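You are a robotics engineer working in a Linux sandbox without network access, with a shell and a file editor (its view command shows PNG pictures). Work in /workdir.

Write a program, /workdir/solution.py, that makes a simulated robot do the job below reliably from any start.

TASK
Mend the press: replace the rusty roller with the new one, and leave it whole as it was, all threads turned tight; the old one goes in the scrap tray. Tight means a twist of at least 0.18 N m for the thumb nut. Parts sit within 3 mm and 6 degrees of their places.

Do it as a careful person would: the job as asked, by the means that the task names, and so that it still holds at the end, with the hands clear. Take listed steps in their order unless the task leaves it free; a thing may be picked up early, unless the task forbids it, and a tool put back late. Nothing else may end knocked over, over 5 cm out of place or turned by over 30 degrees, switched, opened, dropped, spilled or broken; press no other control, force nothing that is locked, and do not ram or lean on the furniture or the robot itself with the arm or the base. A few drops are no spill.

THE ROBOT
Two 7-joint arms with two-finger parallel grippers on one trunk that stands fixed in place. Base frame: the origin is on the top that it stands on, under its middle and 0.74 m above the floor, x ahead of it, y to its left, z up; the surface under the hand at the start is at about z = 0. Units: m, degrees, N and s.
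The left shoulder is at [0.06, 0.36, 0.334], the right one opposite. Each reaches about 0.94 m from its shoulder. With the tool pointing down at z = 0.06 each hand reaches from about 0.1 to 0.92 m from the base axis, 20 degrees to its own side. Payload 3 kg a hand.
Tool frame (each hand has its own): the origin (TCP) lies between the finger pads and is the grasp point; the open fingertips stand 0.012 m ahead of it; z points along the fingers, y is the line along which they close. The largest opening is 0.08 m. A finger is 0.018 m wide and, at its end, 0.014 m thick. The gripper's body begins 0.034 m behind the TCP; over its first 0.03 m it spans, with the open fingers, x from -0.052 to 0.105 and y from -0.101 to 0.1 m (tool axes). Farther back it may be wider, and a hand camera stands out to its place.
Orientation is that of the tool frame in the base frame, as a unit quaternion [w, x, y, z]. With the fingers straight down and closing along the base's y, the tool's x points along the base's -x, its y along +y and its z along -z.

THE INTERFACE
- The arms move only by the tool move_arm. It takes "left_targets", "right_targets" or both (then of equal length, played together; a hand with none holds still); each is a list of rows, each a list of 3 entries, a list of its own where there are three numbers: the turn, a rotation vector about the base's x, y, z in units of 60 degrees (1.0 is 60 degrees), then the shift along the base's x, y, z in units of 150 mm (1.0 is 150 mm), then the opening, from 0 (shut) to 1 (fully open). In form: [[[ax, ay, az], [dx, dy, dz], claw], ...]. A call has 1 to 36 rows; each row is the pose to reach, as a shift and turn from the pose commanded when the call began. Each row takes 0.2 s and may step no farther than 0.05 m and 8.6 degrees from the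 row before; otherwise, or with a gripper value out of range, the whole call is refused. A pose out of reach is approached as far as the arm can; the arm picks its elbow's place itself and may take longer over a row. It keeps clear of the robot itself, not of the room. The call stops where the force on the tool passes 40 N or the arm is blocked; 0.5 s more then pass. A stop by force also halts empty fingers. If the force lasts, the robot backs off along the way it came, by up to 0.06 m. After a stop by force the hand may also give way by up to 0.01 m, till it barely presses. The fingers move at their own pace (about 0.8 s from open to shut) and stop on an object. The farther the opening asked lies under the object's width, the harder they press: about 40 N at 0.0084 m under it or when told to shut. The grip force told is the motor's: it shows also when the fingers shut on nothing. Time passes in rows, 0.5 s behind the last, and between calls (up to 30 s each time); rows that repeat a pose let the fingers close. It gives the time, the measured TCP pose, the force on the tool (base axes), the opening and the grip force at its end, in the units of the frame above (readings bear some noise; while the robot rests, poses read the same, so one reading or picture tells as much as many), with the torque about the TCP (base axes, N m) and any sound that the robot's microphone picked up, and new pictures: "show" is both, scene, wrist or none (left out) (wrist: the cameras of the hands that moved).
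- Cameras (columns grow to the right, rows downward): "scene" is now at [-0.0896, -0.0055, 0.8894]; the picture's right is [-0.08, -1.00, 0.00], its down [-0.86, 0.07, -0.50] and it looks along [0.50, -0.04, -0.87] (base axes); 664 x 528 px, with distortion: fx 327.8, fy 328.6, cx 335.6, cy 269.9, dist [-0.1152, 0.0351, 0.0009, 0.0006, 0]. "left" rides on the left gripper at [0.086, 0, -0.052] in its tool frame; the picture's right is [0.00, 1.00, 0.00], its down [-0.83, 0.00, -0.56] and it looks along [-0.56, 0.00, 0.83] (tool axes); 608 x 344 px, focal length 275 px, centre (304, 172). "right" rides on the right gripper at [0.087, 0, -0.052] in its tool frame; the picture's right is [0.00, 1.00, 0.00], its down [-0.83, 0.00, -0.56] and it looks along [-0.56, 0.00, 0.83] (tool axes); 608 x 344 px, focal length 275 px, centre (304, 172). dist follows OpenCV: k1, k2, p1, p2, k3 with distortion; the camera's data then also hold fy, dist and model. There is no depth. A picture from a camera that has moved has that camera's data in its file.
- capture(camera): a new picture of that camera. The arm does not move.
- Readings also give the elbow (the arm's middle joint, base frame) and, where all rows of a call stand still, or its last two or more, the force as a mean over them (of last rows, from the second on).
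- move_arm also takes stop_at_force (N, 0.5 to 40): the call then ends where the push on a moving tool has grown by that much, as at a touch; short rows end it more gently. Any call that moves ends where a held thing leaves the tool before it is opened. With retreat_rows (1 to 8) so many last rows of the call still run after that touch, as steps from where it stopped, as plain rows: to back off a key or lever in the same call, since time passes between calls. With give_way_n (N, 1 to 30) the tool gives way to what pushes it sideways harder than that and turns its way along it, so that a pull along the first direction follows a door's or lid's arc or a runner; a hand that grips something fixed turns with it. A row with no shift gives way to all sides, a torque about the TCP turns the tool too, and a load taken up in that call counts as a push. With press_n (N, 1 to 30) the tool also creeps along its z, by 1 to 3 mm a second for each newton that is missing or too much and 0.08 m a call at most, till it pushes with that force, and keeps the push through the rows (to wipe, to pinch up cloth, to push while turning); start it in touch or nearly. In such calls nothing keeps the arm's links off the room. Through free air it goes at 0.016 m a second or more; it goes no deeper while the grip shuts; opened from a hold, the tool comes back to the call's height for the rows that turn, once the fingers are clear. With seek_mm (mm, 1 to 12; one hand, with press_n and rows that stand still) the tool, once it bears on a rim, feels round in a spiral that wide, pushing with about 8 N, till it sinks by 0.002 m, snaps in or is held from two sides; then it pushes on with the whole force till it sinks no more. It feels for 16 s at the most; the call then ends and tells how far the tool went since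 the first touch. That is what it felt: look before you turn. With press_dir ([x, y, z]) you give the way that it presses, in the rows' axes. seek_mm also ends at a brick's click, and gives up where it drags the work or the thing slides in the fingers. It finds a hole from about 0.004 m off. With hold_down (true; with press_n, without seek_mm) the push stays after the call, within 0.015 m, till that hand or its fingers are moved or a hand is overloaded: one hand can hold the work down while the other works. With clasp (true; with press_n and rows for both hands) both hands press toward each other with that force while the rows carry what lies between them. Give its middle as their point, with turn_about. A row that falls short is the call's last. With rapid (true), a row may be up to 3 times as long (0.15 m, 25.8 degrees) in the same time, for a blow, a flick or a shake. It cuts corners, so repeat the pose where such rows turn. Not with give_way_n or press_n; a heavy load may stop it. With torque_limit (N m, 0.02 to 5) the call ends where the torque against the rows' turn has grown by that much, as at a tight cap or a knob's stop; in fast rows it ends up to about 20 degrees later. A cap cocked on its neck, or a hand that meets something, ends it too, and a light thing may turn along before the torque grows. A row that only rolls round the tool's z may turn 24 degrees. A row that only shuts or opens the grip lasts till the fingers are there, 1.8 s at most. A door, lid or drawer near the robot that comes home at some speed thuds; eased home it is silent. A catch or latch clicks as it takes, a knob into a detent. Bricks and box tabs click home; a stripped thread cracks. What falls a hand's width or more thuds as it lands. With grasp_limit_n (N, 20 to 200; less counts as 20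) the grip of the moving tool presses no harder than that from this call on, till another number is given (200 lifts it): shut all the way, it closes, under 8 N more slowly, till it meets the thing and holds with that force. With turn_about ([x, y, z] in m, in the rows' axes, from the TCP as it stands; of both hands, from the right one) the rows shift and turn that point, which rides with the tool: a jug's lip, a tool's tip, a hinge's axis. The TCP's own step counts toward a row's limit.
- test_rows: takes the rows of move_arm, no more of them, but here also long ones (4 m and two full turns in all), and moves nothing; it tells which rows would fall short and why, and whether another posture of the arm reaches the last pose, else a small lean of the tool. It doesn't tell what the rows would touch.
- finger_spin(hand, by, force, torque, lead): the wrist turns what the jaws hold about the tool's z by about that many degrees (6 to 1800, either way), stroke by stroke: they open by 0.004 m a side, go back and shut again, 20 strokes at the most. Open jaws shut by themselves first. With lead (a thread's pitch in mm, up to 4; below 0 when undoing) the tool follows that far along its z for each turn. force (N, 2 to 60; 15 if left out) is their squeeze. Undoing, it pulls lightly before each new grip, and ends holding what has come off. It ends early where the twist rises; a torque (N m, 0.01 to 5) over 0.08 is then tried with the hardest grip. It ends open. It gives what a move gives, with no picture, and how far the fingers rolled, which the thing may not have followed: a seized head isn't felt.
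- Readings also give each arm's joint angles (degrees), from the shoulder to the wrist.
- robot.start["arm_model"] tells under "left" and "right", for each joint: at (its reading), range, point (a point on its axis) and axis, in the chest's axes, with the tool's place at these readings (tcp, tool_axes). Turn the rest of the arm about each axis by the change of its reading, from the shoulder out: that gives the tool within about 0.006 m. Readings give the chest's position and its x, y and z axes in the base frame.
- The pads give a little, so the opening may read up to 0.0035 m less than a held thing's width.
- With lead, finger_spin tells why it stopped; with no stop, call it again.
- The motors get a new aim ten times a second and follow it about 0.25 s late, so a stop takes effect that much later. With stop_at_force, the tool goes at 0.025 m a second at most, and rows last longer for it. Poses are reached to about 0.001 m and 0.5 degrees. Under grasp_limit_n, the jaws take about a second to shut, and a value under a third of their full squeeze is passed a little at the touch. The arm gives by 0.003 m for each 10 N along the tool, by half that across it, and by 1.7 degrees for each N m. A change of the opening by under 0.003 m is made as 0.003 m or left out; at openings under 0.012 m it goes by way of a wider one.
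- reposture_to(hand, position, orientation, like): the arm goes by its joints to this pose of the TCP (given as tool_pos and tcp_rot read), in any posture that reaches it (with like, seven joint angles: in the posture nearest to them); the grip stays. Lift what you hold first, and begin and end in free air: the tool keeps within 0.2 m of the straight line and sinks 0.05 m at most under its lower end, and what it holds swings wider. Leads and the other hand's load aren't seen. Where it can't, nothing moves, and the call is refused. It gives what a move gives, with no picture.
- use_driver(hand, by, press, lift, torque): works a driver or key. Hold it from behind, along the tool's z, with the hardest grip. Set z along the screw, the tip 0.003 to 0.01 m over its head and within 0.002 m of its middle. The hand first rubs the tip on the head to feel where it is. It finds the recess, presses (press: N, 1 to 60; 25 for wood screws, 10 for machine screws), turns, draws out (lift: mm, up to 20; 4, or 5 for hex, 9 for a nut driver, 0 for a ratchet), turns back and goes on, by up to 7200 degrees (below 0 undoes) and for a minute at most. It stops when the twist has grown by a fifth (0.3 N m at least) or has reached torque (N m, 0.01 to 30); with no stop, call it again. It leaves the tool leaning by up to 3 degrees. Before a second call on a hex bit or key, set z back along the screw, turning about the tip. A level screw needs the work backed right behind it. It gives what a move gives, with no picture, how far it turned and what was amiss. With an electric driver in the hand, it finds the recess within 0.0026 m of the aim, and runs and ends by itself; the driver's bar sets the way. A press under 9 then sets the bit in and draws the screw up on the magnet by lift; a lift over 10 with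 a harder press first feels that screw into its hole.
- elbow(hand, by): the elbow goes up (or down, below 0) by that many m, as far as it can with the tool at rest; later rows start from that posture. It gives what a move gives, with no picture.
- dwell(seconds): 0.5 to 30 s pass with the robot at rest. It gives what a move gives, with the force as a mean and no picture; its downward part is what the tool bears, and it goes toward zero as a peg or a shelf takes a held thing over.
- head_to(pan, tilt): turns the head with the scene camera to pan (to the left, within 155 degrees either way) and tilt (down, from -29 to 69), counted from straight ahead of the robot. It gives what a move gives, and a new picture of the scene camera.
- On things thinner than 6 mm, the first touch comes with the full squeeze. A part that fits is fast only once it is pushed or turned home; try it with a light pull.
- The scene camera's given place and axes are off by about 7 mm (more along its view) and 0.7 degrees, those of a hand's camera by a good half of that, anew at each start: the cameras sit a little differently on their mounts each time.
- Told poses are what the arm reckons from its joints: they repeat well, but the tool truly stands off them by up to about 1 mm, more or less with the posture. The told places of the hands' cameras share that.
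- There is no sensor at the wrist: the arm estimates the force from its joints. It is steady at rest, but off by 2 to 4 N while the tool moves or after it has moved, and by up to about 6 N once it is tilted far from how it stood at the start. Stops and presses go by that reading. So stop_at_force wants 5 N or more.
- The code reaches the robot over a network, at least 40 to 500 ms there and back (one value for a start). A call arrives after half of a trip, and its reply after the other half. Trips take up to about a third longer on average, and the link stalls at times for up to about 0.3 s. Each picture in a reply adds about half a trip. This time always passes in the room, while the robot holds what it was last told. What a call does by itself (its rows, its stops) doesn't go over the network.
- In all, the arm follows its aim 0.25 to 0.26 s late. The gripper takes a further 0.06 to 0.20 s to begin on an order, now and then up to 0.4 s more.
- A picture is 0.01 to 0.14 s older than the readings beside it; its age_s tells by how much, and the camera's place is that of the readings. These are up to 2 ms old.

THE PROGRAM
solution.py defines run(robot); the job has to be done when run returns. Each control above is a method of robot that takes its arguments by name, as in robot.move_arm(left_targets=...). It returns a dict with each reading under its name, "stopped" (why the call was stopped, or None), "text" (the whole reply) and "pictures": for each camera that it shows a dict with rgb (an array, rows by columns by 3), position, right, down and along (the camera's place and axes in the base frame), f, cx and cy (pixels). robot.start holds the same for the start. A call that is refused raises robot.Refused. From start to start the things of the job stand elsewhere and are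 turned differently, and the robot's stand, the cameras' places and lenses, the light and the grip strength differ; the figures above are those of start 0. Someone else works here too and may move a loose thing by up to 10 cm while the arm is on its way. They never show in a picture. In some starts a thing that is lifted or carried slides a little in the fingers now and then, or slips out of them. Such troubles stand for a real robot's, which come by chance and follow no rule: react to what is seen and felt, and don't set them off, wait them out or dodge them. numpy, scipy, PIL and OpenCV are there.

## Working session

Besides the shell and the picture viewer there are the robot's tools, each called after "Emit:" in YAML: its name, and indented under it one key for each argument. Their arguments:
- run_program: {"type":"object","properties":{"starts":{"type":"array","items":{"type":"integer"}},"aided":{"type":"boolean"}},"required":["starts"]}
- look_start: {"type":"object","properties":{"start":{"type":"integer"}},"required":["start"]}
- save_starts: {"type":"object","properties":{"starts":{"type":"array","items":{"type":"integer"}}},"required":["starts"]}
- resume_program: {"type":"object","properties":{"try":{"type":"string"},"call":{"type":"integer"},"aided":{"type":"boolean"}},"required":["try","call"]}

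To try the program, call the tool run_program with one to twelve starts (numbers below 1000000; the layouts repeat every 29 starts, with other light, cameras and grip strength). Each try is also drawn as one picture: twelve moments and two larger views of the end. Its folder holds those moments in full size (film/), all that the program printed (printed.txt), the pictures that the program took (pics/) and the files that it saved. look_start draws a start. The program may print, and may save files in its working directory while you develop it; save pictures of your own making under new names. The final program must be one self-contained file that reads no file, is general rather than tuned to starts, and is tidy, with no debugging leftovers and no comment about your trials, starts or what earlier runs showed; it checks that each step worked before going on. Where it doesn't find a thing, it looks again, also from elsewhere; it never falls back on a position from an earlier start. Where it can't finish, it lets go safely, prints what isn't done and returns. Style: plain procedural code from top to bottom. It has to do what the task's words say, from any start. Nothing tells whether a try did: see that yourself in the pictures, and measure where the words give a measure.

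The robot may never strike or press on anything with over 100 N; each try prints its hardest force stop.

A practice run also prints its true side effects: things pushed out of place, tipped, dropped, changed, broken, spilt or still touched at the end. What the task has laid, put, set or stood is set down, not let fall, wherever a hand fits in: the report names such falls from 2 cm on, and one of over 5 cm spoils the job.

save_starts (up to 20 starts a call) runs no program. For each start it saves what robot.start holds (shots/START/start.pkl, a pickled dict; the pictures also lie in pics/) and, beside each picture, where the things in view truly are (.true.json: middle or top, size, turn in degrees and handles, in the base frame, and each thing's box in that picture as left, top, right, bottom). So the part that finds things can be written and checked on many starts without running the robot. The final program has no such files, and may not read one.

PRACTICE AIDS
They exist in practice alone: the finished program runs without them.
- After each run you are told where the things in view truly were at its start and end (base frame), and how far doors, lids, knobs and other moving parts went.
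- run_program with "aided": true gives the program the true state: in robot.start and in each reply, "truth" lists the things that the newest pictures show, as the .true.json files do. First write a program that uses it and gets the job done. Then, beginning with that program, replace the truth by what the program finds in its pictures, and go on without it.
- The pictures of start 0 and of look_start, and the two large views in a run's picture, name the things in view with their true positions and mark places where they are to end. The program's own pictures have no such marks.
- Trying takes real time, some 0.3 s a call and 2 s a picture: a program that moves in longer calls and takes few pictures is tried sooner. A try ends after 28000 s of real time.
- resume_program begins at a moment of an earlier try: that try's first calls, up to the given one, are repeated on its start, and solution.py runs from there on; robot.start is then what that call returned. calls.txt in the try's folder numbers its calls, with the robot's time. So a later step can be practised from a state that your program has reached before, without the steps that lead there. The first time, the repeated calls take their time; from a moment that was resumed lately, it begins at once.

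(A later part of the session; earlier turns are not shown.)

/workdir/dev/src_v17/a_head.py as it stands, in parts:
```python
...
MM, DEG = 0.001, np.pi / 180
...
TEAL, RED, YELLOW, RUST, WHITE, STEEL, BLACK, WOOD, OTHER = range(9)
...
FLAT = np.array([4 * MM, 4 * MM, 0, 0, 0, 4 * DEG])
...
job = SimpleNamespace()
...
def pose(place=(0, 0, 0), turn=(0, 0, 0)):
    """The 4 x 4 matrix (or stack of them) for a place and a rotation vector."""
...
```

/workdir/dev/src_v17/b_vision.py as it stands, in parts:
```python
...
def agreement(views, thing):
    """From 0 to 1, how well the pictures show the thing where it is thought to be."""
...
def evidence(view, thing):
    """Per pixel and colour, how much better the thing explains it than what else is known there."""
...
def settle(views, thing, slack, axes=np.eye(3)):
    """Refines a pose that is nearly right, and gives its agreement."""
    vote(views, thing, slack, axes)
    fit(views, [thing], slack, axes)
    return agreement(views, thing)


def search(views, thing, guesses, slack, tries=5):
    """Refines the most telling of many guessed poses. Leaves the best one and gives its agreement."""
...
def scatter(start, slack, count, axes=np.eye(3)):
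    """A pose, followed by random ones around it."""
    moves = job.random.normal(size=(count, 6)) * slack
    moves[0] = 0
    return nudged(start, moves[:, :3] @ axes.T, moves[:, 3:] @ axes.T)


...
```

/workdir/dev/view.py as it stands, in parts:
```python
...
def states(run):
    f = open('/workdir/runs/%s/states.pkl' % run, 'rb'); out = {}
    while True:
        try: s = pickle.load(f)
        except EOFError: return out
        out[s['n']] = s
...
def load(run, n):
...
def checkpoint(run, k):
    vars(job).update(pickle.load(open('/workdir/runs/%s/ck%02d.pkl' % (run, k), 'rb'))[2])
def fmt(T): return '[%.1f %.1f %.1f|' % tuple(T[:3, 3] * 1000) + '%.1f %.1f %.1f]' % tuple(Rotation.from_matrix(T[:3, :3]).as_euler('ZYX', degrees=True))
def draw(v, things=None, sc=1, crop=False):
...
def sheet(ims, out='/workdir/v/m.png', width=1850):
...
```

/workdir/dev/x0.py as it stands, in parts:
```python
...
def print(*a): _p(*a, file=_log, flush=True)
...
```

```bash
cd /workdir && sed -n '112,168p' runs/018_start20/log.txt | cut -c1-220; echo; sed -n '108,167p' runs/018_start23/log.txt | cut -c1-220
```

```text
  859.5 #280  jaws 0.0254 [432.8 -83.9 26.1|-75.0 0.1 -179.9] [1.7, 1.5, 0.1] [-95.7, -34.0, 140.7, 137.5, 55.9, 25.2, -107.9]
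  861.2 #282  hold [-2.0 -0.0 16.9|-74.9 -0.5 -177.8] err(0.1 1.5 0.6) yaw-120 tilt0 0.87
  867.8 #286  hold [-1.1 0.3 16.7|-74.8 0.3 179.1] err(-0.4 0.2 0.0) yaw-124 tilt2 0.88
  867.8 #286  there press True [354.5 50.1 9.9|-0.2 0.0 0.0] err(-0.5 0.1 0.9) yaw-90 tilt0 0.74 0.74 0.74 0.04
  873.0 #288  sink 0.0 [374.0 110.9 145.9|-4.1 0.1 0.1] [-0.3, -1.0, 1.7]
  875.5 #290  spin 720 None [0.3743, 0.1096, 0.1599] [-61.3, -37.1, 115.1, 121.8, 45.8, 49.3, -35.6] ['fingers rolled: 720.0']
  934.5 #294  spin 720 None [0.3745, 0.1096, 0.1576] [-60.6, -39.4, 113.5, 121.0, 48.6, 51.8, -36.0] ['fingers rolled: 720.0']
  994.5 #298  spin 720 the twist at the wrist rose to the torque asked for [0.3746, 0.1098, 0.1559] [-77.3, -25.4, 132.9, 122.9, 27.1, 42.5, -146.5] ['fingers rolled: 678.0']
 1073.4 #303  seated left thumb nut [-0.2 -0.7 0.6|0.2 0.5 1.1] err(0.6 -0.9 1.5) yaw-161 tilt0 0.91
 1073.4 #303  there press True [354.7 49.7 9.9|-0.1 0.0 0.0] err(-0.3 -0.3 0.9) yaw-90 tilt0 0.81 0.38 0.81 0.15
 1073.4 #303  ===== 12 put_on right thumb nut real 1470
 1080.4 #308  there right thumb nut True [367.9 -108.8 9.9|0.5 0.0 0.0] err(-0.1 0.2 0.9) yaw-105 tilt0 0.98 0.98 0.97 0.97
 1086.2 #311  jaws 0.0254 [367.7 -108.8 25.4|-89.6 0.1 179.9] [-0.3, -1.4, 0.3] [-91.0, -27.6, 142.5, 148.4, 61.6, 18.7, -96.0]
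 1087.9 #313  hold [-0.2 0.1 15.5|-89.8 0.0 178.6] err(-0.3 -0.3 0.7) yaw-105 tilt0 0.97
 1094.0 #317  hold [-0.9 -0.0 16.2|-89.9 0.0 179.0] err(-0.5 1.2 0.2) yaw-98 tilt1 0.94
 1094.0 #317  there press True [354.7 49.7 9.9|-0.1 0.0 0.0] err(-0.3 -0.3 0.9) yaw-90 tilt0 0.75 0.75 0.08 0.08
 1099.5 #319  sink 0.2 [334.4 -10.1 146.0|6.7 -0.1 -0.2] [1.6, 0.4, 0.7]
 1101.8 #321  spin 720 the grip shut on nothing [0.3175, -0.0165, 0.1565] [-32.3, -23.9, 89.9, 148.3, 41.7, 39.3, 54.1] ['fingers rolled: 604.0']
 1181.4 #325  spin 720 the jaws are shut, and hold nothing [0.3183, -0.0178, 0.1601] [-19.2, -6.9, 74.0, 150.6, 12.5, 31.8, -32.3] ['fingers rolled: 0.0']
 1187.6 #329  spin 720 the jaws are shut, and hold nothing [0.3186, -0.0176, 0.1574] [-18.5, -4.8, 72.7, 150.5, 9.0, 31.5, -30.6] ['fingers rolled: 0.0']
 1194.0 #333  spin 720 the jaws are shut, and hold nothing [0.3184, -0.0173, 0.156] [-16.8, -4.1, 70.9, 151.0, 7.8, 30.3, -30.7] ['fingers rolled: 0.0']
 1200.1 #337  spin 720 the jaws are shut, and hold nothing [0.3185, -0.0178, 0.1557] [-15.3, -3.6, 69.2, 150.8, 6.8, 30.7, -30.4] ['fingers rolled: 0.0']
 1206.4 #341  spin 720 the jaws are shut, and hold nothing [0.3184, -0.0174, 0.1558] [-13.9, -3.5, 67.8, 150.8, 6.2, 30.6, -31.3] ['fingers rolled: 0.0']
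 1216.8 #349  find press
 1224.2 #353    search press 1 0.86 [330.2 45.6 9.9|-16.9 0.0 0.0] err(0.2 -0.4 0.9) yaw-107 tilt0
 1243.8 #362    search press 2 0.77 [330.3 45.4 9.9|-16.8 0.0 0.0] err(0.3 -0.6 0.9) yaw-107 tilt0
 1243.8 #362  -> [330.3 45.4 9.9|-16.8 0.0 0.0] err(0.3 -0.6 0.9) yaw-107 tilt0
 1243.8 #362  there press False [330.3 45.4 9.9|-16.8 0.0 0.0] err(0.3 -0.6 0.9) yaw-107 tilt0 0.77 0.07 0.77 0.72
 1254.9 #366  find right thumb nut
 1261.1 #370    search right thumb nut 1 0.97 [293.4 -6.4 145.7|153.8 -3.1 0.8] err(-0.2 -0.5 1.7) yaw-72 tilt0
 1279.6 #379    search right thumb nut 2 0.96 [293.2 -6.2 144.6|150.4 -2.2 0.2] err(-0.6 -0.4 0.6) yaw-72 tilt0
 1279.6 #379  -> [293.2 -6.0 144.6|-0.6 1.8 1.7] err(-0.5 -0.3 0.6) yaw-72 tilt0
 1279.6 #379  there right thumb nut False [293.2 -6.0 144.6|-0.6 1.8 1.7] err(-0.5 -0.3 0.6) yaw-72 tilt0 0.96 0.94 0.94 0.42
 1287.4 #383  there right thumb nut True [293.3 -6.2 144.6|-0.7 1.8 1.7] err(-0.4 -0.5 0.6) yaw-72 tilt0 0.87 0.90 0.90 0.91
 1292.8 #387  spin -720 it has come off its thread and is still held [0.2937, -0.0052, 0.167] [23.8, -4.4, 33.2, 151.5, 7.5, 32.1, -179.1] ['fingers rolled: -670.0']
 1343.2 #388  jaws 0.0254 [293.7 -5.2 166.9|49.7 -0.1 -178.4] [1.9, 1.3, -0.2] [23.8, -4.4, 33.2, 151.5, 7.5, 32.1, -179.1]
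 1345.0 #390  hold [-1.8 0.4 16.5|-75.1 0.6 178.9] err(-0.3 -1.3 -0.1) yaw-116 tilt1 0.71
 1353.4 #394  hold [-0.9 0.3 16.5|-75.4 0.2 178.6] err(-0.5 1.2 0.4) yaw116 tilt2 0.88
 1353.4 #394  there press True [330.3 45.6 9.9|-16.8 0.0 0.0] err(0.3 -0.4 0.9) yaw-107 tilt0 0.70 0.70 0.07 0.11
 1358.5 #397  hold [-0.9 0.3 16.5|-75.4 0.2 178.6] err(-0.5 0.5 0.2) yaw116 tilt2 0.82
 1358.5 #397  sink 6.3 [294.5 -5.5 152.2|-3.8 0.2 -0.2] [0.3, 1.0, 0.5]
 1363.1 #400  sink -0.2 [293.1 -4.9 145.7|-3.6 0.2 -0.2] [2.3, 1.0, 0.0]
 1364.8 #402  spin 720 None [0.2934, -0.0062, 0.1595] [6.9, -4.6, 50.8, 152.4, 7.4, 29.7, -28.2] ['fingers rolled: 720.0']
 1420.4 #406  spin 720 None [0.2934, -0.0061, 0.1574] [-0.8, -4.5, 58.7, 151.8, 6.5, 30.4, -28.7] ['fingers rolled: 720.0']
 1477.4 #410  spin 720 the twist at the wrist rose to the torque asked for [0.2936, -0.0059, 0.1557] [-23.2, -12.3, 83.1, 150.9, 23.3, 32.8, 91.2] ['fingers rolled: 670.0']
 1549.4 #416  seated right thumb nut [-0.1 -0.9 0.9|-0.6 0.6 0.9] err(0.6 -1.0 1.7) yaw86 tilt0 0.90
 1549.4 #416  there press True [330.5 45.2 9.9|-17.0 0.0 0.0] err(0.5 -0.8 0.9) yaw-107 tilt0 0.72 0.72 0.11 0.06
 1549.4 #416  ===== 13 put_on cover real 2104
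 1557.1 #421  there cover True [336.6 243.9 9.9|-0.1 0.0 0.0] err(-0.4 -1.1 0.9) yaw-90 tilt0 0.92 0.93 0.93 0.63
 1562.9 #424  jaws 0.0137 [336.5 244.4 55.8|-90.0 -0.1 179.9] [0.0, 0.4, 2.7] [32.9, 50.7, 37.0, 97.1, -40.0, 46.3, -1.4]
 1565.0 #426  hold [-0.2 0.1 46.0|-89.9 -0.2 180.0] err(-0.1 -0.4 1.5) yaw-90 tilt0 0.78
 1571.4 #430  hold [0.3 -0.2 45.7|-90.2 -0.4 180.0] err(0.4 -0.5 1.9) yaw-107 tilt0 0.78
 1576.8 #432  sink 0.9 [330.5 45.2 132.8|-16.7 0.2 0.0] [0.4, 3.1, 0.3]
 1578.3 #433  jaws 0.0228 [330.1 45.5 178.5|-106.9 0.2 -179.5] [1.4, 3.1, -0.5] [0.3, 6.7, 55.6, 139.5, -10.1, 36.8, -9.3]
 1581.6 #436  seated cover [-0.3 -0.0 0.8|-0.0 0.0 -0.3] err(0.2 -0.7 1.6) yaw-107 tilt0 0.93
 1581.6 #436  there press True [330.2 45.2 9.9|-17.0 0.0 0.0] err(0.2 -0.8 0.9) yaw-107 tilt0 0.88 0.32 0.10 0.02
 1590.5 #438  END real 2158 looks 88

  851.0 #272  seated top plate [0.7 -0.0 0.1|0.1 -0.1 0.3] err(-0.6 -0.5 0.3) yaw-90 tilt0 0.96
  851.0 #272  there press True [354.2 50.5 9.7|0.4 0.0 0.0] err(-0.8 0.5 0.7) yaw-90 tilt0 0.70 0.70 0.12 0.09
  851.0 #272  ===== 11 put_on left thumb nut real 1174
  857.9 #277  there left thumb nut True [439.6 -86.7 9.7|1.3 0.0 0.0] err(-1.4 -0.7 0.7) yaw-120 tilt0 0.94 0.95 0.94 0.94
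  863.7 #280  jaws 0.0254 [439.3 -86.6 25.4|-73.9 -0.2 179.9] [-2.4, 0.1, 1.7] [-102.2, -32.1, 145.6, 137.5, 49.8, 22.9, -105.8]
  865.4 #282  hold [-0.2 0.3 16.4|-75.0 0.3 179.4] err(-1.2 -0.1 0.6) yaw-119 tilt0 0.86
  871.9 #286  hold [-1.6 0.4 16.9|-74.7 0.5 179.5] err(-1.1 1.8 0.0) yaw-123 tilt1 0.89
  871.9 #286  there press True [354.5 50.6 9.7|0.3 0.0 0.0] err(-0.5 0.6 0.7) yaw-90 tilt0 0.73 0.20 0.20 0.06
  876.5 #289  hold [-1.6 0.4 16.9|-74.7 0.5 179.5] err(-1.1 1.2 0.4) yaw-123 tilt1 0.93
  876.5 #289  sink 6.7 [374.9 110.2 152.4|-3.9 -0.2 0.1] [-2.0, -0.2, 2.7]
  880.9 #292  sink -0.1 [373.4 111.4 145.6|-3.5 -0.0 0.0] [-1.4, -1.9, 3.6]
  883.2 #294  spin 720 None [0.3745, 0.1099, 0.1602] [-74.6, -26.1, 129.7, 122.7, 30.4, 43.9, -28.7] ['fingers rolled: 720.0']
  945.1 #298  spin 720 None [0.3743, 0.1102, 0.1574] [-66.6, -33.0, 120.8, 121.1, 38.5, 48.4, -37.5] ['fingers rolled: 720.0']
 1005.6 #302  spin 720 the twist at the wrist rose to the torque asked for [0.3739, 0.1096, 0.1543] [-78.6, -25.3, 134.2, 122.4, 26.4, 43.2, -31.7] ['fingers rolled: 675.0']
 1075.8 #307  seated left thumb nut [-0.6 -0.5 0.4|-0.1 0.3 1.5] err(-0.4 -0.0 1.2) yaw-154 tilt0 0.90
 1075.8 #307  there press True [354.1 50.4 9.7|0.2 0.0 0.0] err(-0.9 0.4 0.7) yaw-90 tilt0 0.86 0.10 0.48 0.47
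 1075.8 #307  ===== 12 put_on right thumb nut real 1474
 1082.5 #312  there right thumb nut True [368.0 -108.6 9.7|1.8 0.0 0.0] err(-1.0 0.4 0.7) yaw-136 tilt0 0.95 0.96 0.95 0.96
 1088.3 #315  jaws 0.0255 [367.8 -108.7 25.8|-88.4 0.0 179.7] [-3.3, -0.3, 1.1] [-95.1, -26.0, 145.8, 148.9, 57.8, 17.2, -94.7]
 1090.0 #317  hold [-0.3 0.5 16.1|-90.1 0.3 179.3] err(-0.6 0.4 0.5) yaw-135 tilt0 0.83
 1096.3 #321  hold [-0.9 0.3 16.6|-90.1 0.3 179.0] err(-0.5 0.9 0.2) yaw-130 tilt1 0.89
 1096.3 #321  there press True [353.7 50.4 9.7|-0.2 0.0 0.0] err(-1.3 0.4 0.7) yaw-90 tilt0 0.68 0.68 0.06 0.68
 1101.7 #323  sink 0.3 [333.9 -9.2 146.0|6.9 -0.1 -0.2] [-1.1, -1.3, 2.8]
 1103.6 #325  spin 720 None [0.3311, -0.0103, 0.1601] [-40.4, 20.7, 88.2, 147.4, -35.9, 35.7, 0.7] ['fingers rolled: 720.0']
 1158.3 #329  spin 720 the force on the tool passed its limit at 45 N (the readings are from after the stop); the commanded pose is now the measured one [0.3298, -0.0176, 0.1589] [-53.4, 2.0, 104.6, 148.8, -3.0, 32.7, 12
 1170.5 #331  !! move_arm stopped in row 7 (right hand): the held thing left the tool; the commanded pose is now the measured one [] [-47.2, 4.4, 98.1, 149.2, -8.9, 31.6, 19.1]
 1177.6 #335  find press
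 1184.7 #339    search press 1 0.86 [347.1 35.1 9.7|-2.3 0.0 0.0] err(-0.9 1.1 0.7) yaw-92 tilt0
 1203.9 #348    search press 2 0.77 [347.2 34.7 9.7|-2.1 0.0 0.0] err(-0.8 0.7 0.7) yaw-92 tilt0
 1203.9 #348  -> [347.2 34.7 9.7|-2.1 0.0 0.0] err(-0.8 0.7 0.7) yaw-92 tilt0
 1203.9 #348  there press False [347.2 34.7 9.7|-2.1 0.0 0.0] err(-0.8 0.7 0.7) yaw-92 tilt0 0.77 0.77 0.06 0.73
 1215.8 #352  find right thumb nut
 1222.1 #356    search right thumb nut 1 0.98 [324.9 -25.0 146.9|-175.0 -2.0 -1.3] err(0.2 -0.2 3.9) yaw147 tilt0
 1240.3 #365    search right thumb nut 2 0.86 [324.1 -24.2 143.8|-54.6 2.0 0.6] err(-0.8 0.5 0.8) yaw147 tilt0
 1240.3 #365  -> [324.1 -24.2 143.8|-0.6 0.4 2.0] err(-0.8 0.5 0.8) yaw147 tilt0
 1240.3 #365  there right thumb nut False [324.1 -24.2 143.8|-0.6 0.4 2.0] err(-0.8 0.5 0.8) yaw147 tilt0 0.86 0.84 0.85 0.86
 1248.3 #369  there right thumb nut True [324.3 -24.2 143.8|-0.9 0.4 2.0] err(-0.7 0.5 0.8) yaw147 tilt0 0.86 0.89 0.91 0.88
 1255.2 #373  spin -720 None [0.325, -0.0246, 0.1621] [-45.1, 29.5, 91.3, 148.0, -43.1, 42.0, -53.8] ['fingers rolled: -720.0']
 1320.7 #375  spin -720 it has come off its thread and is still held [0.3257, -0.0249, 0.1676] [-43.6, 57.6, 92.1, 144.5, -65.8, 64.3, -186.1] ['fingers rolled: -140.0']
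 1330.8 #376  jaws 0.0257 [325.7 -24.9 167.6|101.7 -1.1 -177.9] [-1.0, -0.7, 1.9] [-43.6, 57.6, 92.1, 144.5, -65.8, 64.3, -186.0]
 1332.5 #378  hold [-0.4 -1.1 17.0|-90.1 -0.6 178.9] err(-0.8 -0.8 -0.2) yaw-68 tilt2 0.93
 1344.2 #383  hold [-0.7 0.8 16.7|-90.5 -0.5 178.9] err(-0.7 1.1 0.4) yaw107 tilt1 0.89
 1344.2 #383  there press True [347.0 35.0 9.7|-2.6 0.0 0.0] err(-1.0 1.0 0.7) yaw-92 tilt0 0.68 0.67 0.29 0.09
 1349.5 #385  sink -0.2 [324.0 -23.6 145.6|6.5 -0.0 -0.1] [-0.8, 0.1, 2.8]
 1350.7 #387  spin 720 None [0.3249, -0.0249, 0.1606] [-45.4, 31.0, 91.4, 148.6, -48.8, 41.9, -16.1] ['fingers rolled: 720.0']
 1404.0 #391  spin 720 None [0.325, -0.0245, 0.1566] [-42.8, 32.9, 89.4, 147.2, -49.3, 44.9, -27.8] ['fingers rolled: 720.0']
 1458.3 #395  spin 720 None [0.3249, -0.0246, 0.1547] [-42.5, 31.3, 89.1, 147.5, -49.1, 43.7, -26.3] ['fingers rolled: 720.0']
 1514.5 #399  spin 720 the twist at the wrist rose to the torque asked for [0.3248, -0.0243, 0.1546] [-42.6, 32.8, 89.0, 147.5, -50.6, 44.3, -34.3] ['fingers rolled: 47.0']
 1535.2 #404  seated right thumb nut [0.3 -0.7 0.4|0.1 -0.3 1.1] err(-0.5 0.1 1.2) yaw76 tilt0 0.91
 1535.2 #404  there press True [347.1 35.0 9.7|-2.6 0.0 0.0] err(0.1 0.0 0.7) yaw-92 tilt0 0.76 0.76 0.17 0.05
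 1535.2 #404  ===== 13 put_on cover real 2084
 1542.7 #409  there cover True [336.3 244.7 9.7|0.1 0.0 0.0] err(-0.7 -0.3 0.7) yaw-90 tilt0 0.95 0.95 0.67 0.95
 1548.7 #412  jaws 0.0137 [336.6 244.7 55.2|-90.2 -0.2 179.9] [-1.8, -1.0, 3.4] [26.1, 56.0, 46.1, 95.9, -50.1, 51.2, 3.3]
 1550.8 #414  hold [0.1 0.6 45.4|-90.2 -0.0 -179.8] err(-0.9 -0.5 1.5) yaw-90 tilt0 0.87
 1557.2 #418  hold [0.3 0.4 45.4|-90.2 -0.2 -179.9] err(-0.6 -0.6 1.5) yaw-92 tilt0 0.86
 1562.4 #420  sink 0.4 [347.0 35.1 132.1|-2.3 0.2 -0.1] [-2.3, -0.1, 2.0]
 1563.9 #421  jaws 0.0226 [347.5 35.5 177.5|-92.4 -0.2 -180.0] [-2.0, -0.3, 1.8] [-24.9, 22.2, 77.8, 137.3, -33.1, 43.0, -10.0]
 1567.1 #424  seated cover [-0.0 0.4 0.8|0.3 -0.3 -0.5] err(-1.1 0.7 1.6) yaw-92 tilt0 0.95
 1567.1 #424  there press True [346.9 35.3 9.7|-2.3 0.0 0.0] err(-0.1 0.3 0.7) yaw-92 tilt0 0.75 0.29 0.12 0.75
 1575.7 #426  END real 2138 looks 83
```

```bash
cd /workdir/dev && python3 - <<'EOF'
from view import *
ims=[]
for run,ns in (('018_start24',(44,)),('018_start26',(183,187))):
    S=states(run); print(run,[n for n in S if n>30 and n<60 or 175<n<220])
for run,ns in (('018_start24',[n for n in states('018_start24') if 40<n<56]),('018_start26',[n for n in states('018_start26') if 180<n<220])):
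    for n in ns: ims.append(draw(load(run,n)))
sheet(ims)
EOF
```

```text
018_start24 [32, 37, 44, 49, 55, 59]
018_start26 [32, 37, 42, 48, 53, 179, 183, 187, 191, 195, 200, 213, 216]
```

View /workdir/v/m.png

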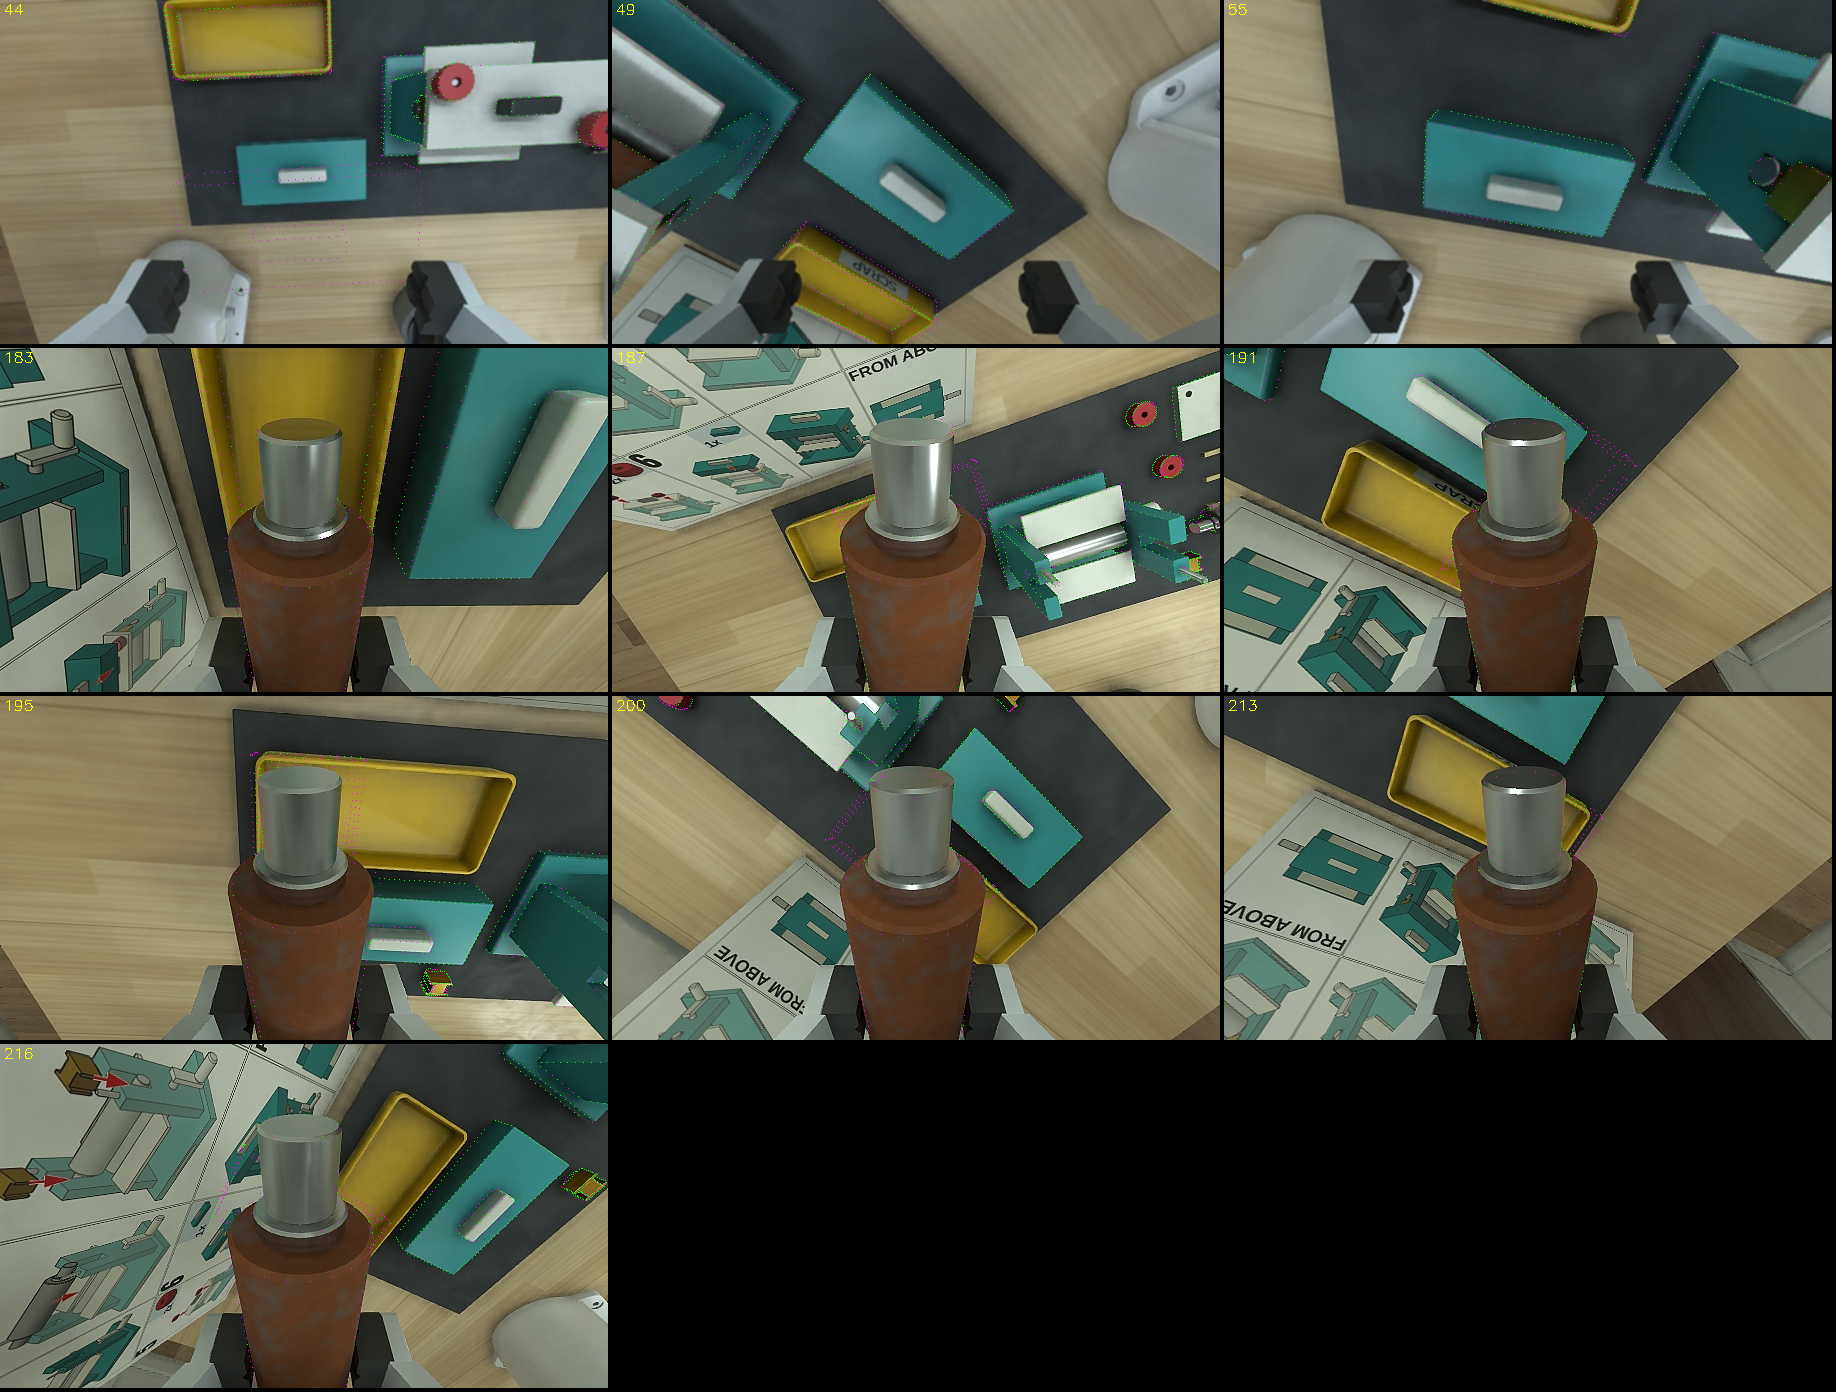

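```bash
cd /workdir/dev && python3 - <<'EOF'
from view import *
run='018_start26'
checkpoint(run,6)
ims=[]
true=job.tray.pose.copy(); print(fmt(true))
for n in (183,187,195,200):
    v=load(run,n); job.tray.pose=true.copy()
    print(n,'agree',agreement([v],job.tray), 'settle',settle([v],job.tray,FLAT),fmt(job.tray.pose))
    ims.append(draw(v,[job.tray]))
    c=v.colours; ims.append(np.uint8(255*c[...,[YELLOW,TEAL,WOOD]]))
    g,d=evidence(v,job.tray); ims.append(cv2.resize(np.uint8(np.dstack([np.clip(128+127*g[...,YELLOW],0,255)]*3)),None,fx=2,fy=2))
    if n==183:
        before=true
        guesses = scatter(before, np.array([0.05, 0.05, 0, 0, 0, 15 * DEG]), 5000)
        print(search([v], job.tray, guesses, FLAT, tries=3), fmt(job.tray.pose))
sheet(ims)
EOF
```

```text
[438.2 280.2 10.4|-0.0 0.0 0.0]
183 agree 0.5580643965585723 settle 0.6619307709360913 [437.9 281.2 10.4|1.1 0.0 0.0]
0.7761210193693288 [438.8 211.5 10.4|0.2 0.0 0.0]
187 agree 0.7893140784867221 settle 0.7950927468724817 [438.8 279.5 10.4|0.1 0.0 0.0]
195 agree 0.5599909780677222 settle 0.691243829108035 [438.9 280.2 10.4|-0.0 0.0 0.0]
200 agree 0.5717239904975145 settle 0.787153896891077 [438.4 279.1 10.4|-1.3 0.0 0.0]
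```

View /workdir/v/m.png

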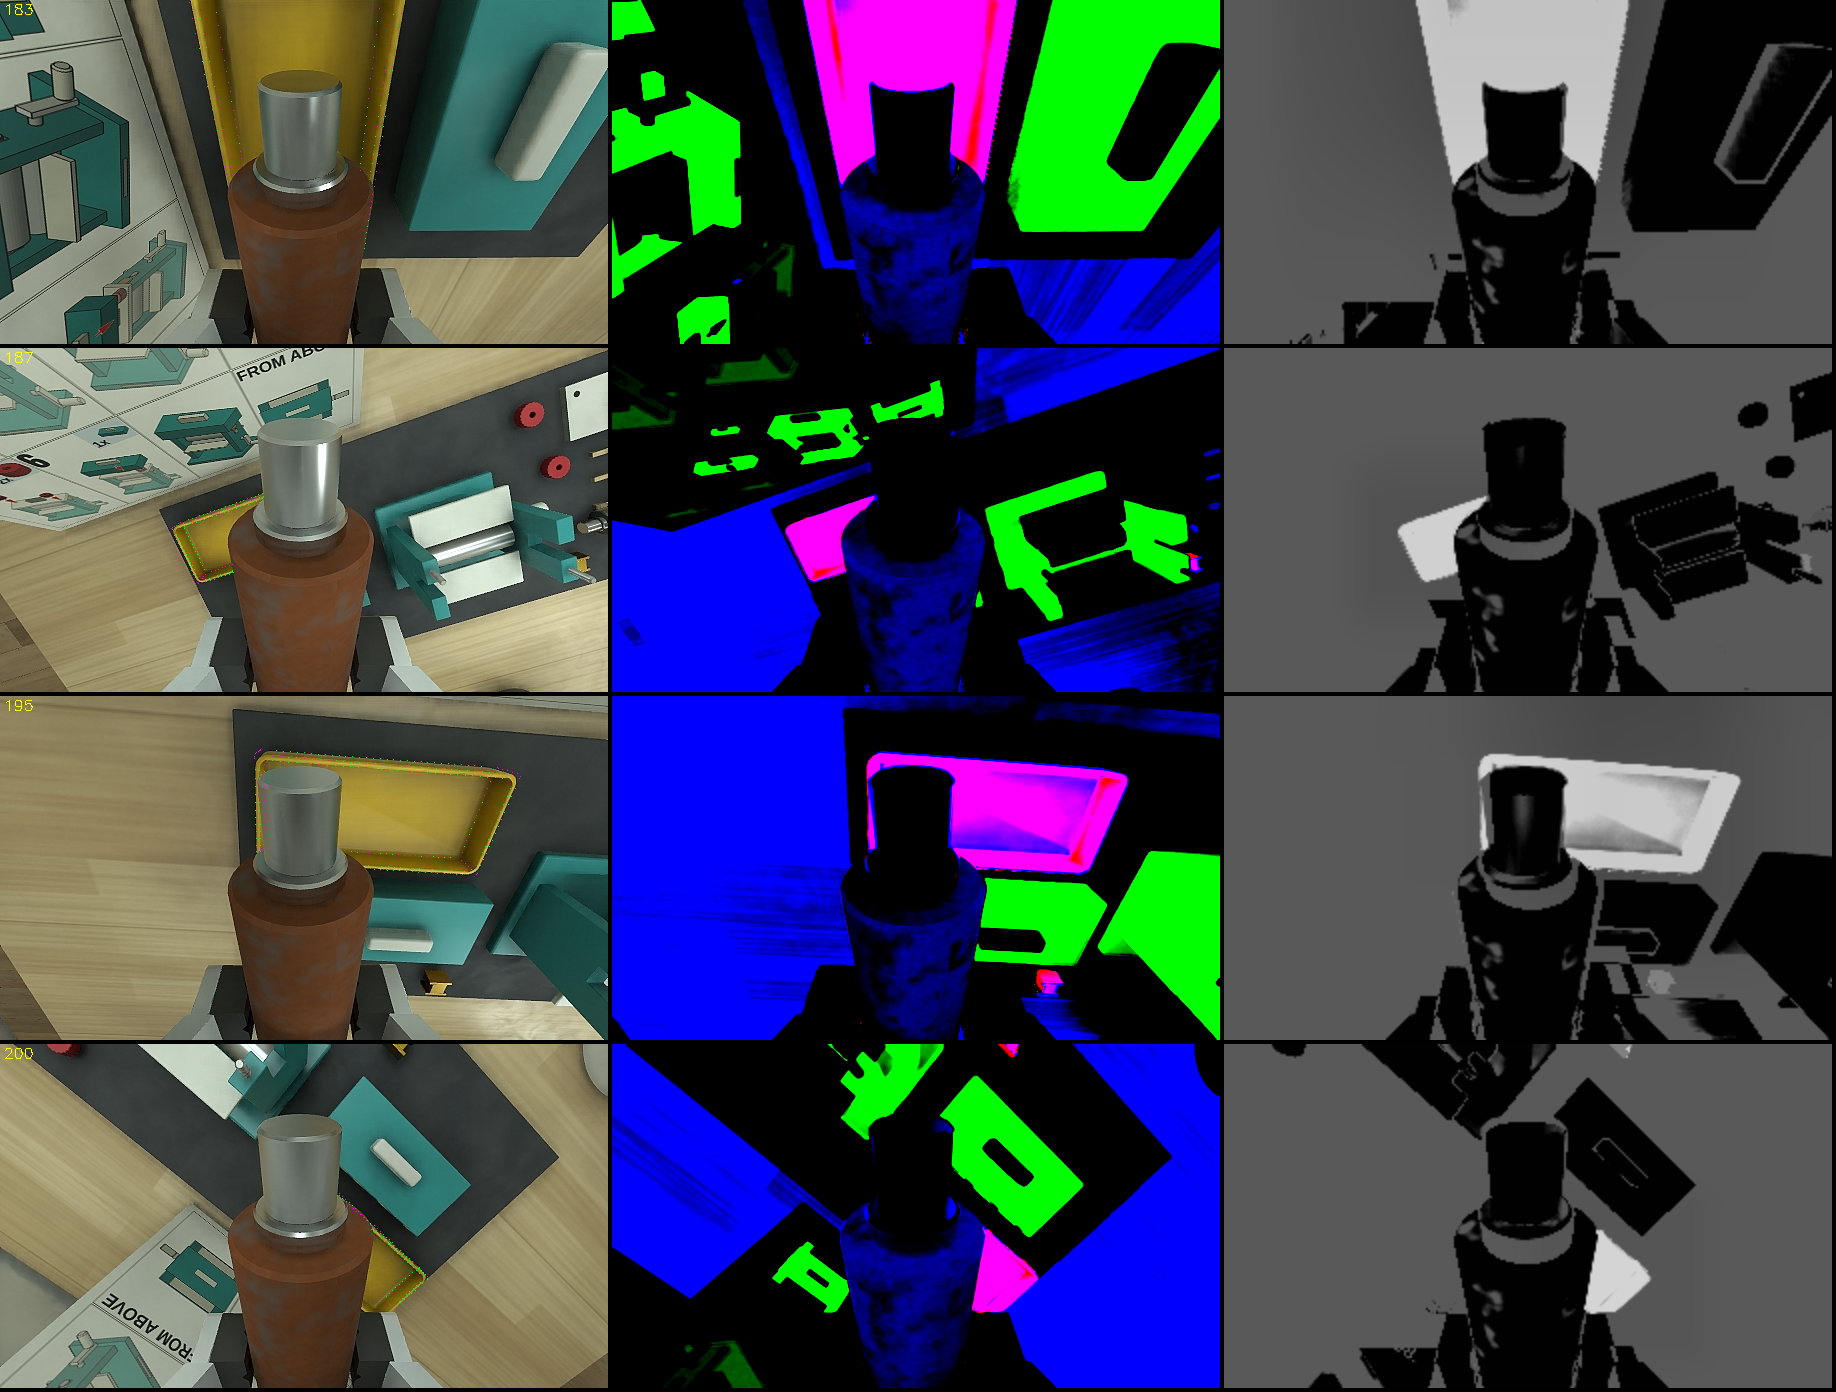

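```bash
cd /workdir && grep -- "-> True" runs/018_start25/log.txt | cut -c1-200; sed -n '/===== 10/,/===== 13/p' runs/018_start25/log.txt | grep -v spin | cut -c1-150; sed -n '105,122p' runs/018_start27/log.txt | cut -c1-250
```

```text
   40.9 #21     -> True right [355.4 -49.7 10.1|0.2 0.0 0.0] err(0.4 0.3 1.1) yaw-90 tilt0 mount [-1.5 2.0 4.4|0.1 -0.1 -0.2] ['0.80', '0.85', '0.97', '0.79']
  747.4 #209  -> True left [354.9 -50.1 8.5|-0.0 0.0 0.0] err(-0.1 -0.1 -0.5) yaw-90 tilt0 mount [-2.7 -0.2 2.9|-0.6 -0.4 -0.2] ['0.82', '0.91', '0.71', '0.80']
  865.8 #265  -> True right [355.0 -50.4 8.7|-0.2 0.0 0.0] err(-0.0 -0.4 -0.3) yaw-90 tilt0 mount [-0.6 1.7 4.2|0.4 -0.3 -0.3] ['0.82', '0.81', '0.80', '0.80']
  908.4 #284  ===== 10 put_on top plate real 1130
  918.6 #289  there top plate True [448.7 -300.1 10.1|0.1 0.0 0.0] err(0.7 0.9 1.1) yaw-90 tilt0 0.95 0.95 0.53 0.60
  925.2 #292  jaws 0.0138 [448.6 -300.1 31.8|-90.2 -0.2 -180.0] [0.8, -1.1, 1.4] [11.9, 17.9, -2.0, 154.9, 4.3, 7.3, -84.3]
  927.5 #294  hold [0.2 -0.4 21.4|-89.8 0.1 -179.8] err(0.6 0.4 1.4) yaw-90 tilt0 0.95
  935.2 #298  hold [0.3 -0.4 21.5|-89.7 0.1 -179.9] err(-0.3 0.1 1.5) yaw-90 tilt0 0.95
  939.2 #301  hold [0.3 -0.4 21.5|-89.7 0.1 -179.9] err(-0.4 -0.0 1.4) yaw-90 tilt0 0.93
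  939.2 #301  sink 22.2 [355.6 -49.0 153.4|-0.0 -0.1 -0.0] [-0.3, 0.9, 1.1]
  943.8 #305  hold [0.3 -0.4 21.5|-89.7 0.1 -179.9] err(-0.6 0.1 0.9) yaw-90 tilt0 0.94
  943.8 #305  sink 21.7 [355.4 -49.9 152.9|-0.0 -0.1 -0.0] [0.4, -0.5, -2.2]
  948.3 #309  hold [0.3 -0.4 21.5|-89.7 0.1 -179.9] err(-0.2 -0.3 0.7) yaw-90 tilt0 0.93
  948.3 #309  sink 22.5 [355.8 -48.3 153.7|-0.0 -0.1 -0.0] [0.5, 0.7, 0.5]
  952.8 #313  hold [0.3 -0.4 21.5|-89.7 0.1 -179.9] err(-0.4 -0.1 0.5) yaw-90 tilt0 0.94
  952.8 #313  sink 22.3 [356.6 -50.1 153.5|-0.0 -0.1 -0.0] [-0.5, 0.1, -1.0]
  957.4 #317  hold [0.3 -0.4 21.5|-89.7 0.1 -179.9] err(0.0 -0.4 1.4) yaw-89 tilt0 0.93
  957.4 #317  sink 22.2 [355.0 -48.4 153.4|0.6 -0.1 -0.0] [-0.3, -1.9, -0.3]
  961.9 #321  hold [0.3 -0.4 21.5|-89.7 0.1 -179.9] err(-0.3 -0.6 0.5) yaw-89 tilt0 0.93
  961.9 #321  sink 22.3 [355.7 -50.6 153.5|0.5 -0.1 -0.0] [0.9, -0.2, -0.6]
  966.4 #325  hold [0.3 -0.4 21.5|-89.7 0.1 -179.9] err(0.2 -0.1 1.6) yaw-90 tilt1 0.94
  966.4 #325  sink 22.4 [357.1 -49.0 153.6|0.1 0.3 0.2] [0.2, -1.2, -2.2]
  970.9 #329  hold [0.3 -0.4 21.5|-89.7 0.1 -179.9] err(0.2 -0.3 1.2) yaw-90 tilt1 0.94
  970.9 #329  sink 22.0 [355.1 -49.2 153.2|0.1 0.3 0.2] [-0.2, 0.1, -2.1]
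  976.9 #332  sink 1.6 [354.2 -49.0 132.8|0.1 -0.1 0.3] [1.7, -0.3, -0.4]
  978.6 #333  jaws 0.0228 [353.8 -48.8 154.5|-89.6 0.1 -179.9] [1.4, -0.3, 0.9] [28.8, -1.4, 18.0, 151.1, 0.9, 30.1, -44.4]
  982.1 #336  seated top plate [-1.3 -0.1 0.8|-0.2 0.1 0.3] err(0.2 -0.4 0.0) yaw-90 tilt0 0.94
  982.1 #336  there press True [354.5 -49.2 8.7|-0.2 0.0 0.0] err(-0.5 0.8 -0.3) yaw-90 tilt0 0.81 0.54 0.81 0.08
  982.1 #336  ===== 11 put_on left thumb nut real 1214
  989.6 #341  there left thumb nut True [455.3 -204.8 10.1|-0.7 0.0 0.0] err(-0.7 0.2 1.1) yaw-110 tilt0 0.98 0.98 0.95 0.98
  996.0 #344  jaws 0.026 [455.5 -204.6 26.0|-105.7 -0.1 179.9] [-0.2, -0.1, 1.6] [18.0, 21.5, 2.3, 149.0, -5.2, 9.8, -48.9]
  997.9 #346  hold [-0.4 -0.1 15.8|-104.9 -0.3 179.0] err(-0.4 1.0 1.4) yaw-110 tilt0 0.91
 1005.3 #350  hold [-0.2 -0.1 15.6|-104.8 -0.3 178.9] err(-0.2 0.5 0.7) yaw-90 tilt1 0.88
 1005.3 #350  there press True [353.9 -47.6 8.7|-0.4 0.0 0.0] err(-1.1 2.4 -0.3) yaw-90 tilt0 0.57 0.57 0.13 0.09
 1010.3 #353  hold [-0.2 -0.1 15.6|-104.8 -0.3 178.9] err(-0.1 0.8 0.8) yaw-90 tilt1 0.79
 1010.3 #353  sink 9.1 [374.9 12.7 153.8|19.5 0.1 -0.1] [0.5, -1.8, 2.9]
 1014.8 #357  hold [-0.2 -0.1 15.6|-104.8 -0.3 178.9] err(-0.1 -0.2 0.6) yaw-89 tilt1 0.85
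 1014.8 #357  sink 8.9 [373.9 12.7 153.6|20.0 0.1 -0.1] [0.5, -0.5, 1.0]
 1019.3 #361  hold [-0.2 -0.1 15.6|-104.8 -0.3 178.9] err(-0.7 -0.2 0.8) yaw-90 tilt2 0.81
 1019.3 #361  sink 9.1 [374.3 11.9 153.8|19.5 -0.1 0.4] [0.3, 0.2, 2.6]
 1023.8 #365  hold [-0.2 -0.1 15.6|-104.8 -0.3 178.9] err(-1.0 0.1 1.3) yaw-90 tilt1 0.86
 1023.8 #365  sink 8.6 [375.0 11.0 153.3|19.5 0.1 -0.1] [0.7, -0.4, 0.4]
 1028.2 #369  hold [-0.2 -0.1 15.6|-104.8 -0.3 178.9] err(0.1 0.4 0.7) yaw-90 tilt1 0.85
 1028.2 #369  sink 9.0 [373.1 12.3 153.7|19.5 0.1 -0.1] [0.7, -1.6, 2.0]
 1032.8 #373  hold [-0.2 -0.1 15.6|-104.8 -0.3 178.9] err(-0.5 0.3 0.6) yaw-90 tilt1 0.83
 1032.8 #373  sink 8.9 [375.5 12.2 153.6|19.5 0.1 -0.1] [-0.9, -1.0, 0.5]
 1037.3 #377  hold [-0.2 -0.1 15.6|-104.8 -0.3 178.9] err(-0.4 0.1 0.8) yaw-89 tilt1 0.86
 1037.3 #377  sink 9.1 [374.6 14.1 153.8|20.0 -0.0 -0.1] [0.3, -0.9, 1.9]
 1042.2 #380  sink 2.0 [374.3 10.5 146.7|20.0 -0.1 0.4] [0.6, -1.2, 1.7]
 1225.5 #399  seated left thumb nut [0.5 -1.7 1.6|-0.2 -0.5 2.1] err(-0.3 0.3 1.3) yaw-120 tilt0 0.88
 1225.5 #399  there press True [353.9 -48.4 8.7|-0.8 0.0 0.0] err(-1.1 1.6 -0.3) yaw-90 tilt0 0.72 0.17 0.35 0.06
 1225.5 #399  ===== 12 put_on right thumb nut real 1536
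 1233.3 #404  there right thumb nut True [391.1 -205.4 10.1|2.1 0.0 0.0] err(0.1 -0.4 1.1) yaw-99 tilt0 0.95 0.95 0.96 0.95
 1239.7 #407  jaws 0.0256 [390.7 -205.1 26.0|-88.1 0.0 179.8] [0.4, -0.6, 2.8] [17.5, 17.4, 3.8, 159.0, -15.4, 4.0, -55.5]
 1241.5 #409  hold [-0.2 -0.5 15.8|-90.0 -0.2 178.8] err(-0.0 0.2 1.2) yaw-99 tilt0 0.81
 1248.0 #413  hold [-1.0 -0.2 16.0|-90.0 -0.0 179.2] err(-0.4 1.0 0.5) yaw-103 tilt1 0.88
 1248.0 #413  there press True [354.8 -49.3 8.7|0.2 0.0 0.0] err(-0.2 0.7 -0.3) yaw-90 tilt0 0.61 0.62 0.03 0.16
 1253.5 #416  hold [-1.0 -0.2 16.0|-90.0 -0.0 179.2] err(0.3 1.0 1.1) yaw-102 tilt1 0.85
 1253.5 #416  sink 7.4 [335.3 -109.1 152.1|-0.9 -0.0 -0.3] [-0.4, -0.3, 0.0]
 1258.0 #420  hold [-1.0 -0.2 16.0|-90.0 -0.0 179.2] err(0.3 1.1 0.4) yaw-102 tilt1 0.88
 1258.0 #420  sink 7.7 [335.3 -110.0 152.4|-0.9 -0.0 -0.3] [-0.7, 0.2, 2.0]
 1263.0 #423  sink 1.5 [334.2 -109.3 146.2|-0.8 -0.2 0.2] [0.4, 0.0, 3.2]
 1443.2 #438  seated right thumb nut [-0.2 -0.9 1.0|0.8 0.1 0.9] err(-0.2 -0.4 0.7) yaw-131 tilt0 0.90
 1443.2 #438  there press True [354.9 -49.7 8.7|0.0 0.0 0.0] err(-0.1 0.3 -0.3) yaw-90 tilt0 0.73 0.73 0.07 0.06
 1443.2 #438  ===== 13 put_on cover real 1807
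  801.2 #276  hold [-1.2 0.4 23.8|-179.8 -0.6 180.0] err(0.4 -0.1 0.2) yaw-179 tilt0 0.56
  808.7 #280  hold [-1.7 -0.1 23.7|-179.9 0.6 -180.0] err(0.6 0.1 -0.2) yaw-89 tilt1 0.78
  808.7 #280  there press True [304.9 -0.2 8.7|0.2 0.0 0.0] err(-0.1 -0.2 -0.3) yaw-90 tilt0 0.73 0.73 0.12 0.05
  816.0 #282  sink 0.4 [305.6 -59.8 109.1|0.3 -0.1 0.2] [-0.5, -0.2, 0.4]
  817.4 #283  jaws 0.0289 [304.1 -59.8 132.7|-179.7 -0.5 179.8] [-0.4, -0.1, 0.2] [45.7, 10.1, 13.6, 140.1, -4.1, 30.5, 63.0]
  820.4 #286  seated right bearing block [0.1 -0.5 0.9|-1.0 -0.2 -2.5] err(0.2 -0.3 0.6) yaw-90 tilt0 0.83
  820.4 #286  there press True [305.1 0.0 8.7|0.3 0.0 0.0] err(0.1 0.0 -0.3) yaw-90 tilt0 0.73 0.73 0.12 0.18
  820.4 #286  ===== 10 put_on top plate real 1182
  829.1 #291  there top plate True [311.9 211.9 10.0|0.2 0.0 0.0] err(-0.1 -0.1 1.0) yaw-90 tilt0 0.87 0.87 0.49 0.62
  829.1 #292  !! move_arm None ['left hand out of reach, approached as far as the arm can: row 2 (row 2: joint 4 at its end (1 is at the shoulder); short by 0.005 m and 0.0 degrees)'] [100.3, -1.7, -73.9, 173.8, -12.1, 7.1, -51.6]
  842.0 #303  there press True [305.0 -0.0 8.7|0.3 0.0 0.0] err(-0.0 -0.0 -0.3) yaw-90 tilt0 0.80 0.80 0.04 0.12
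  847.7 #307  there top plate True [311.8 212.1 10.0|0.2 0.0 0.0] err(-0.2 0.1 1.0) yaw-90 tilt0 0.90 0.90 0.56 0.64
  854.5 #310  jaws 0.0139 [312.4 212.2 31.8|90.2 0.1 179.9] [0.8, 1.0, 0.6] [-61.7, -36.7, 117.0, 162.3, 91.8, 32.2, -121.2]
  856.5 #312  hold [-0.7 0.3 22.1|90.0 -0.2 180.0] err(0.2 0.2 0.3) yaw-90 tilt0 0.84
  862.6 #316  hold [-0.4 0.2 22.3|90.1 -0.1 180.0] err(0.1 -0.4 0.6) yaw-89 tilt0 0.95
  867.3 #318  sink 0.7 [305.1 -0.4 131.9|0.4 0.0 0.1] [-0.5, 0.2, -1.4]
  868.7 #319  jaws 0.0228 [304.7 -0.0 154.2|90.5 -0.1 179.9] [-0.5, 0.2, 0.0] [-32.0, -45.2, 91.9, 144.6, 61.1, 54.0, -75.7]
  871.7 #322  seated top plate [0.1 -0.4 0.4|0.3 -0.2 -0.2] err(0.0 0.6 -0.4) yaw-89 tilt0 0.90
```

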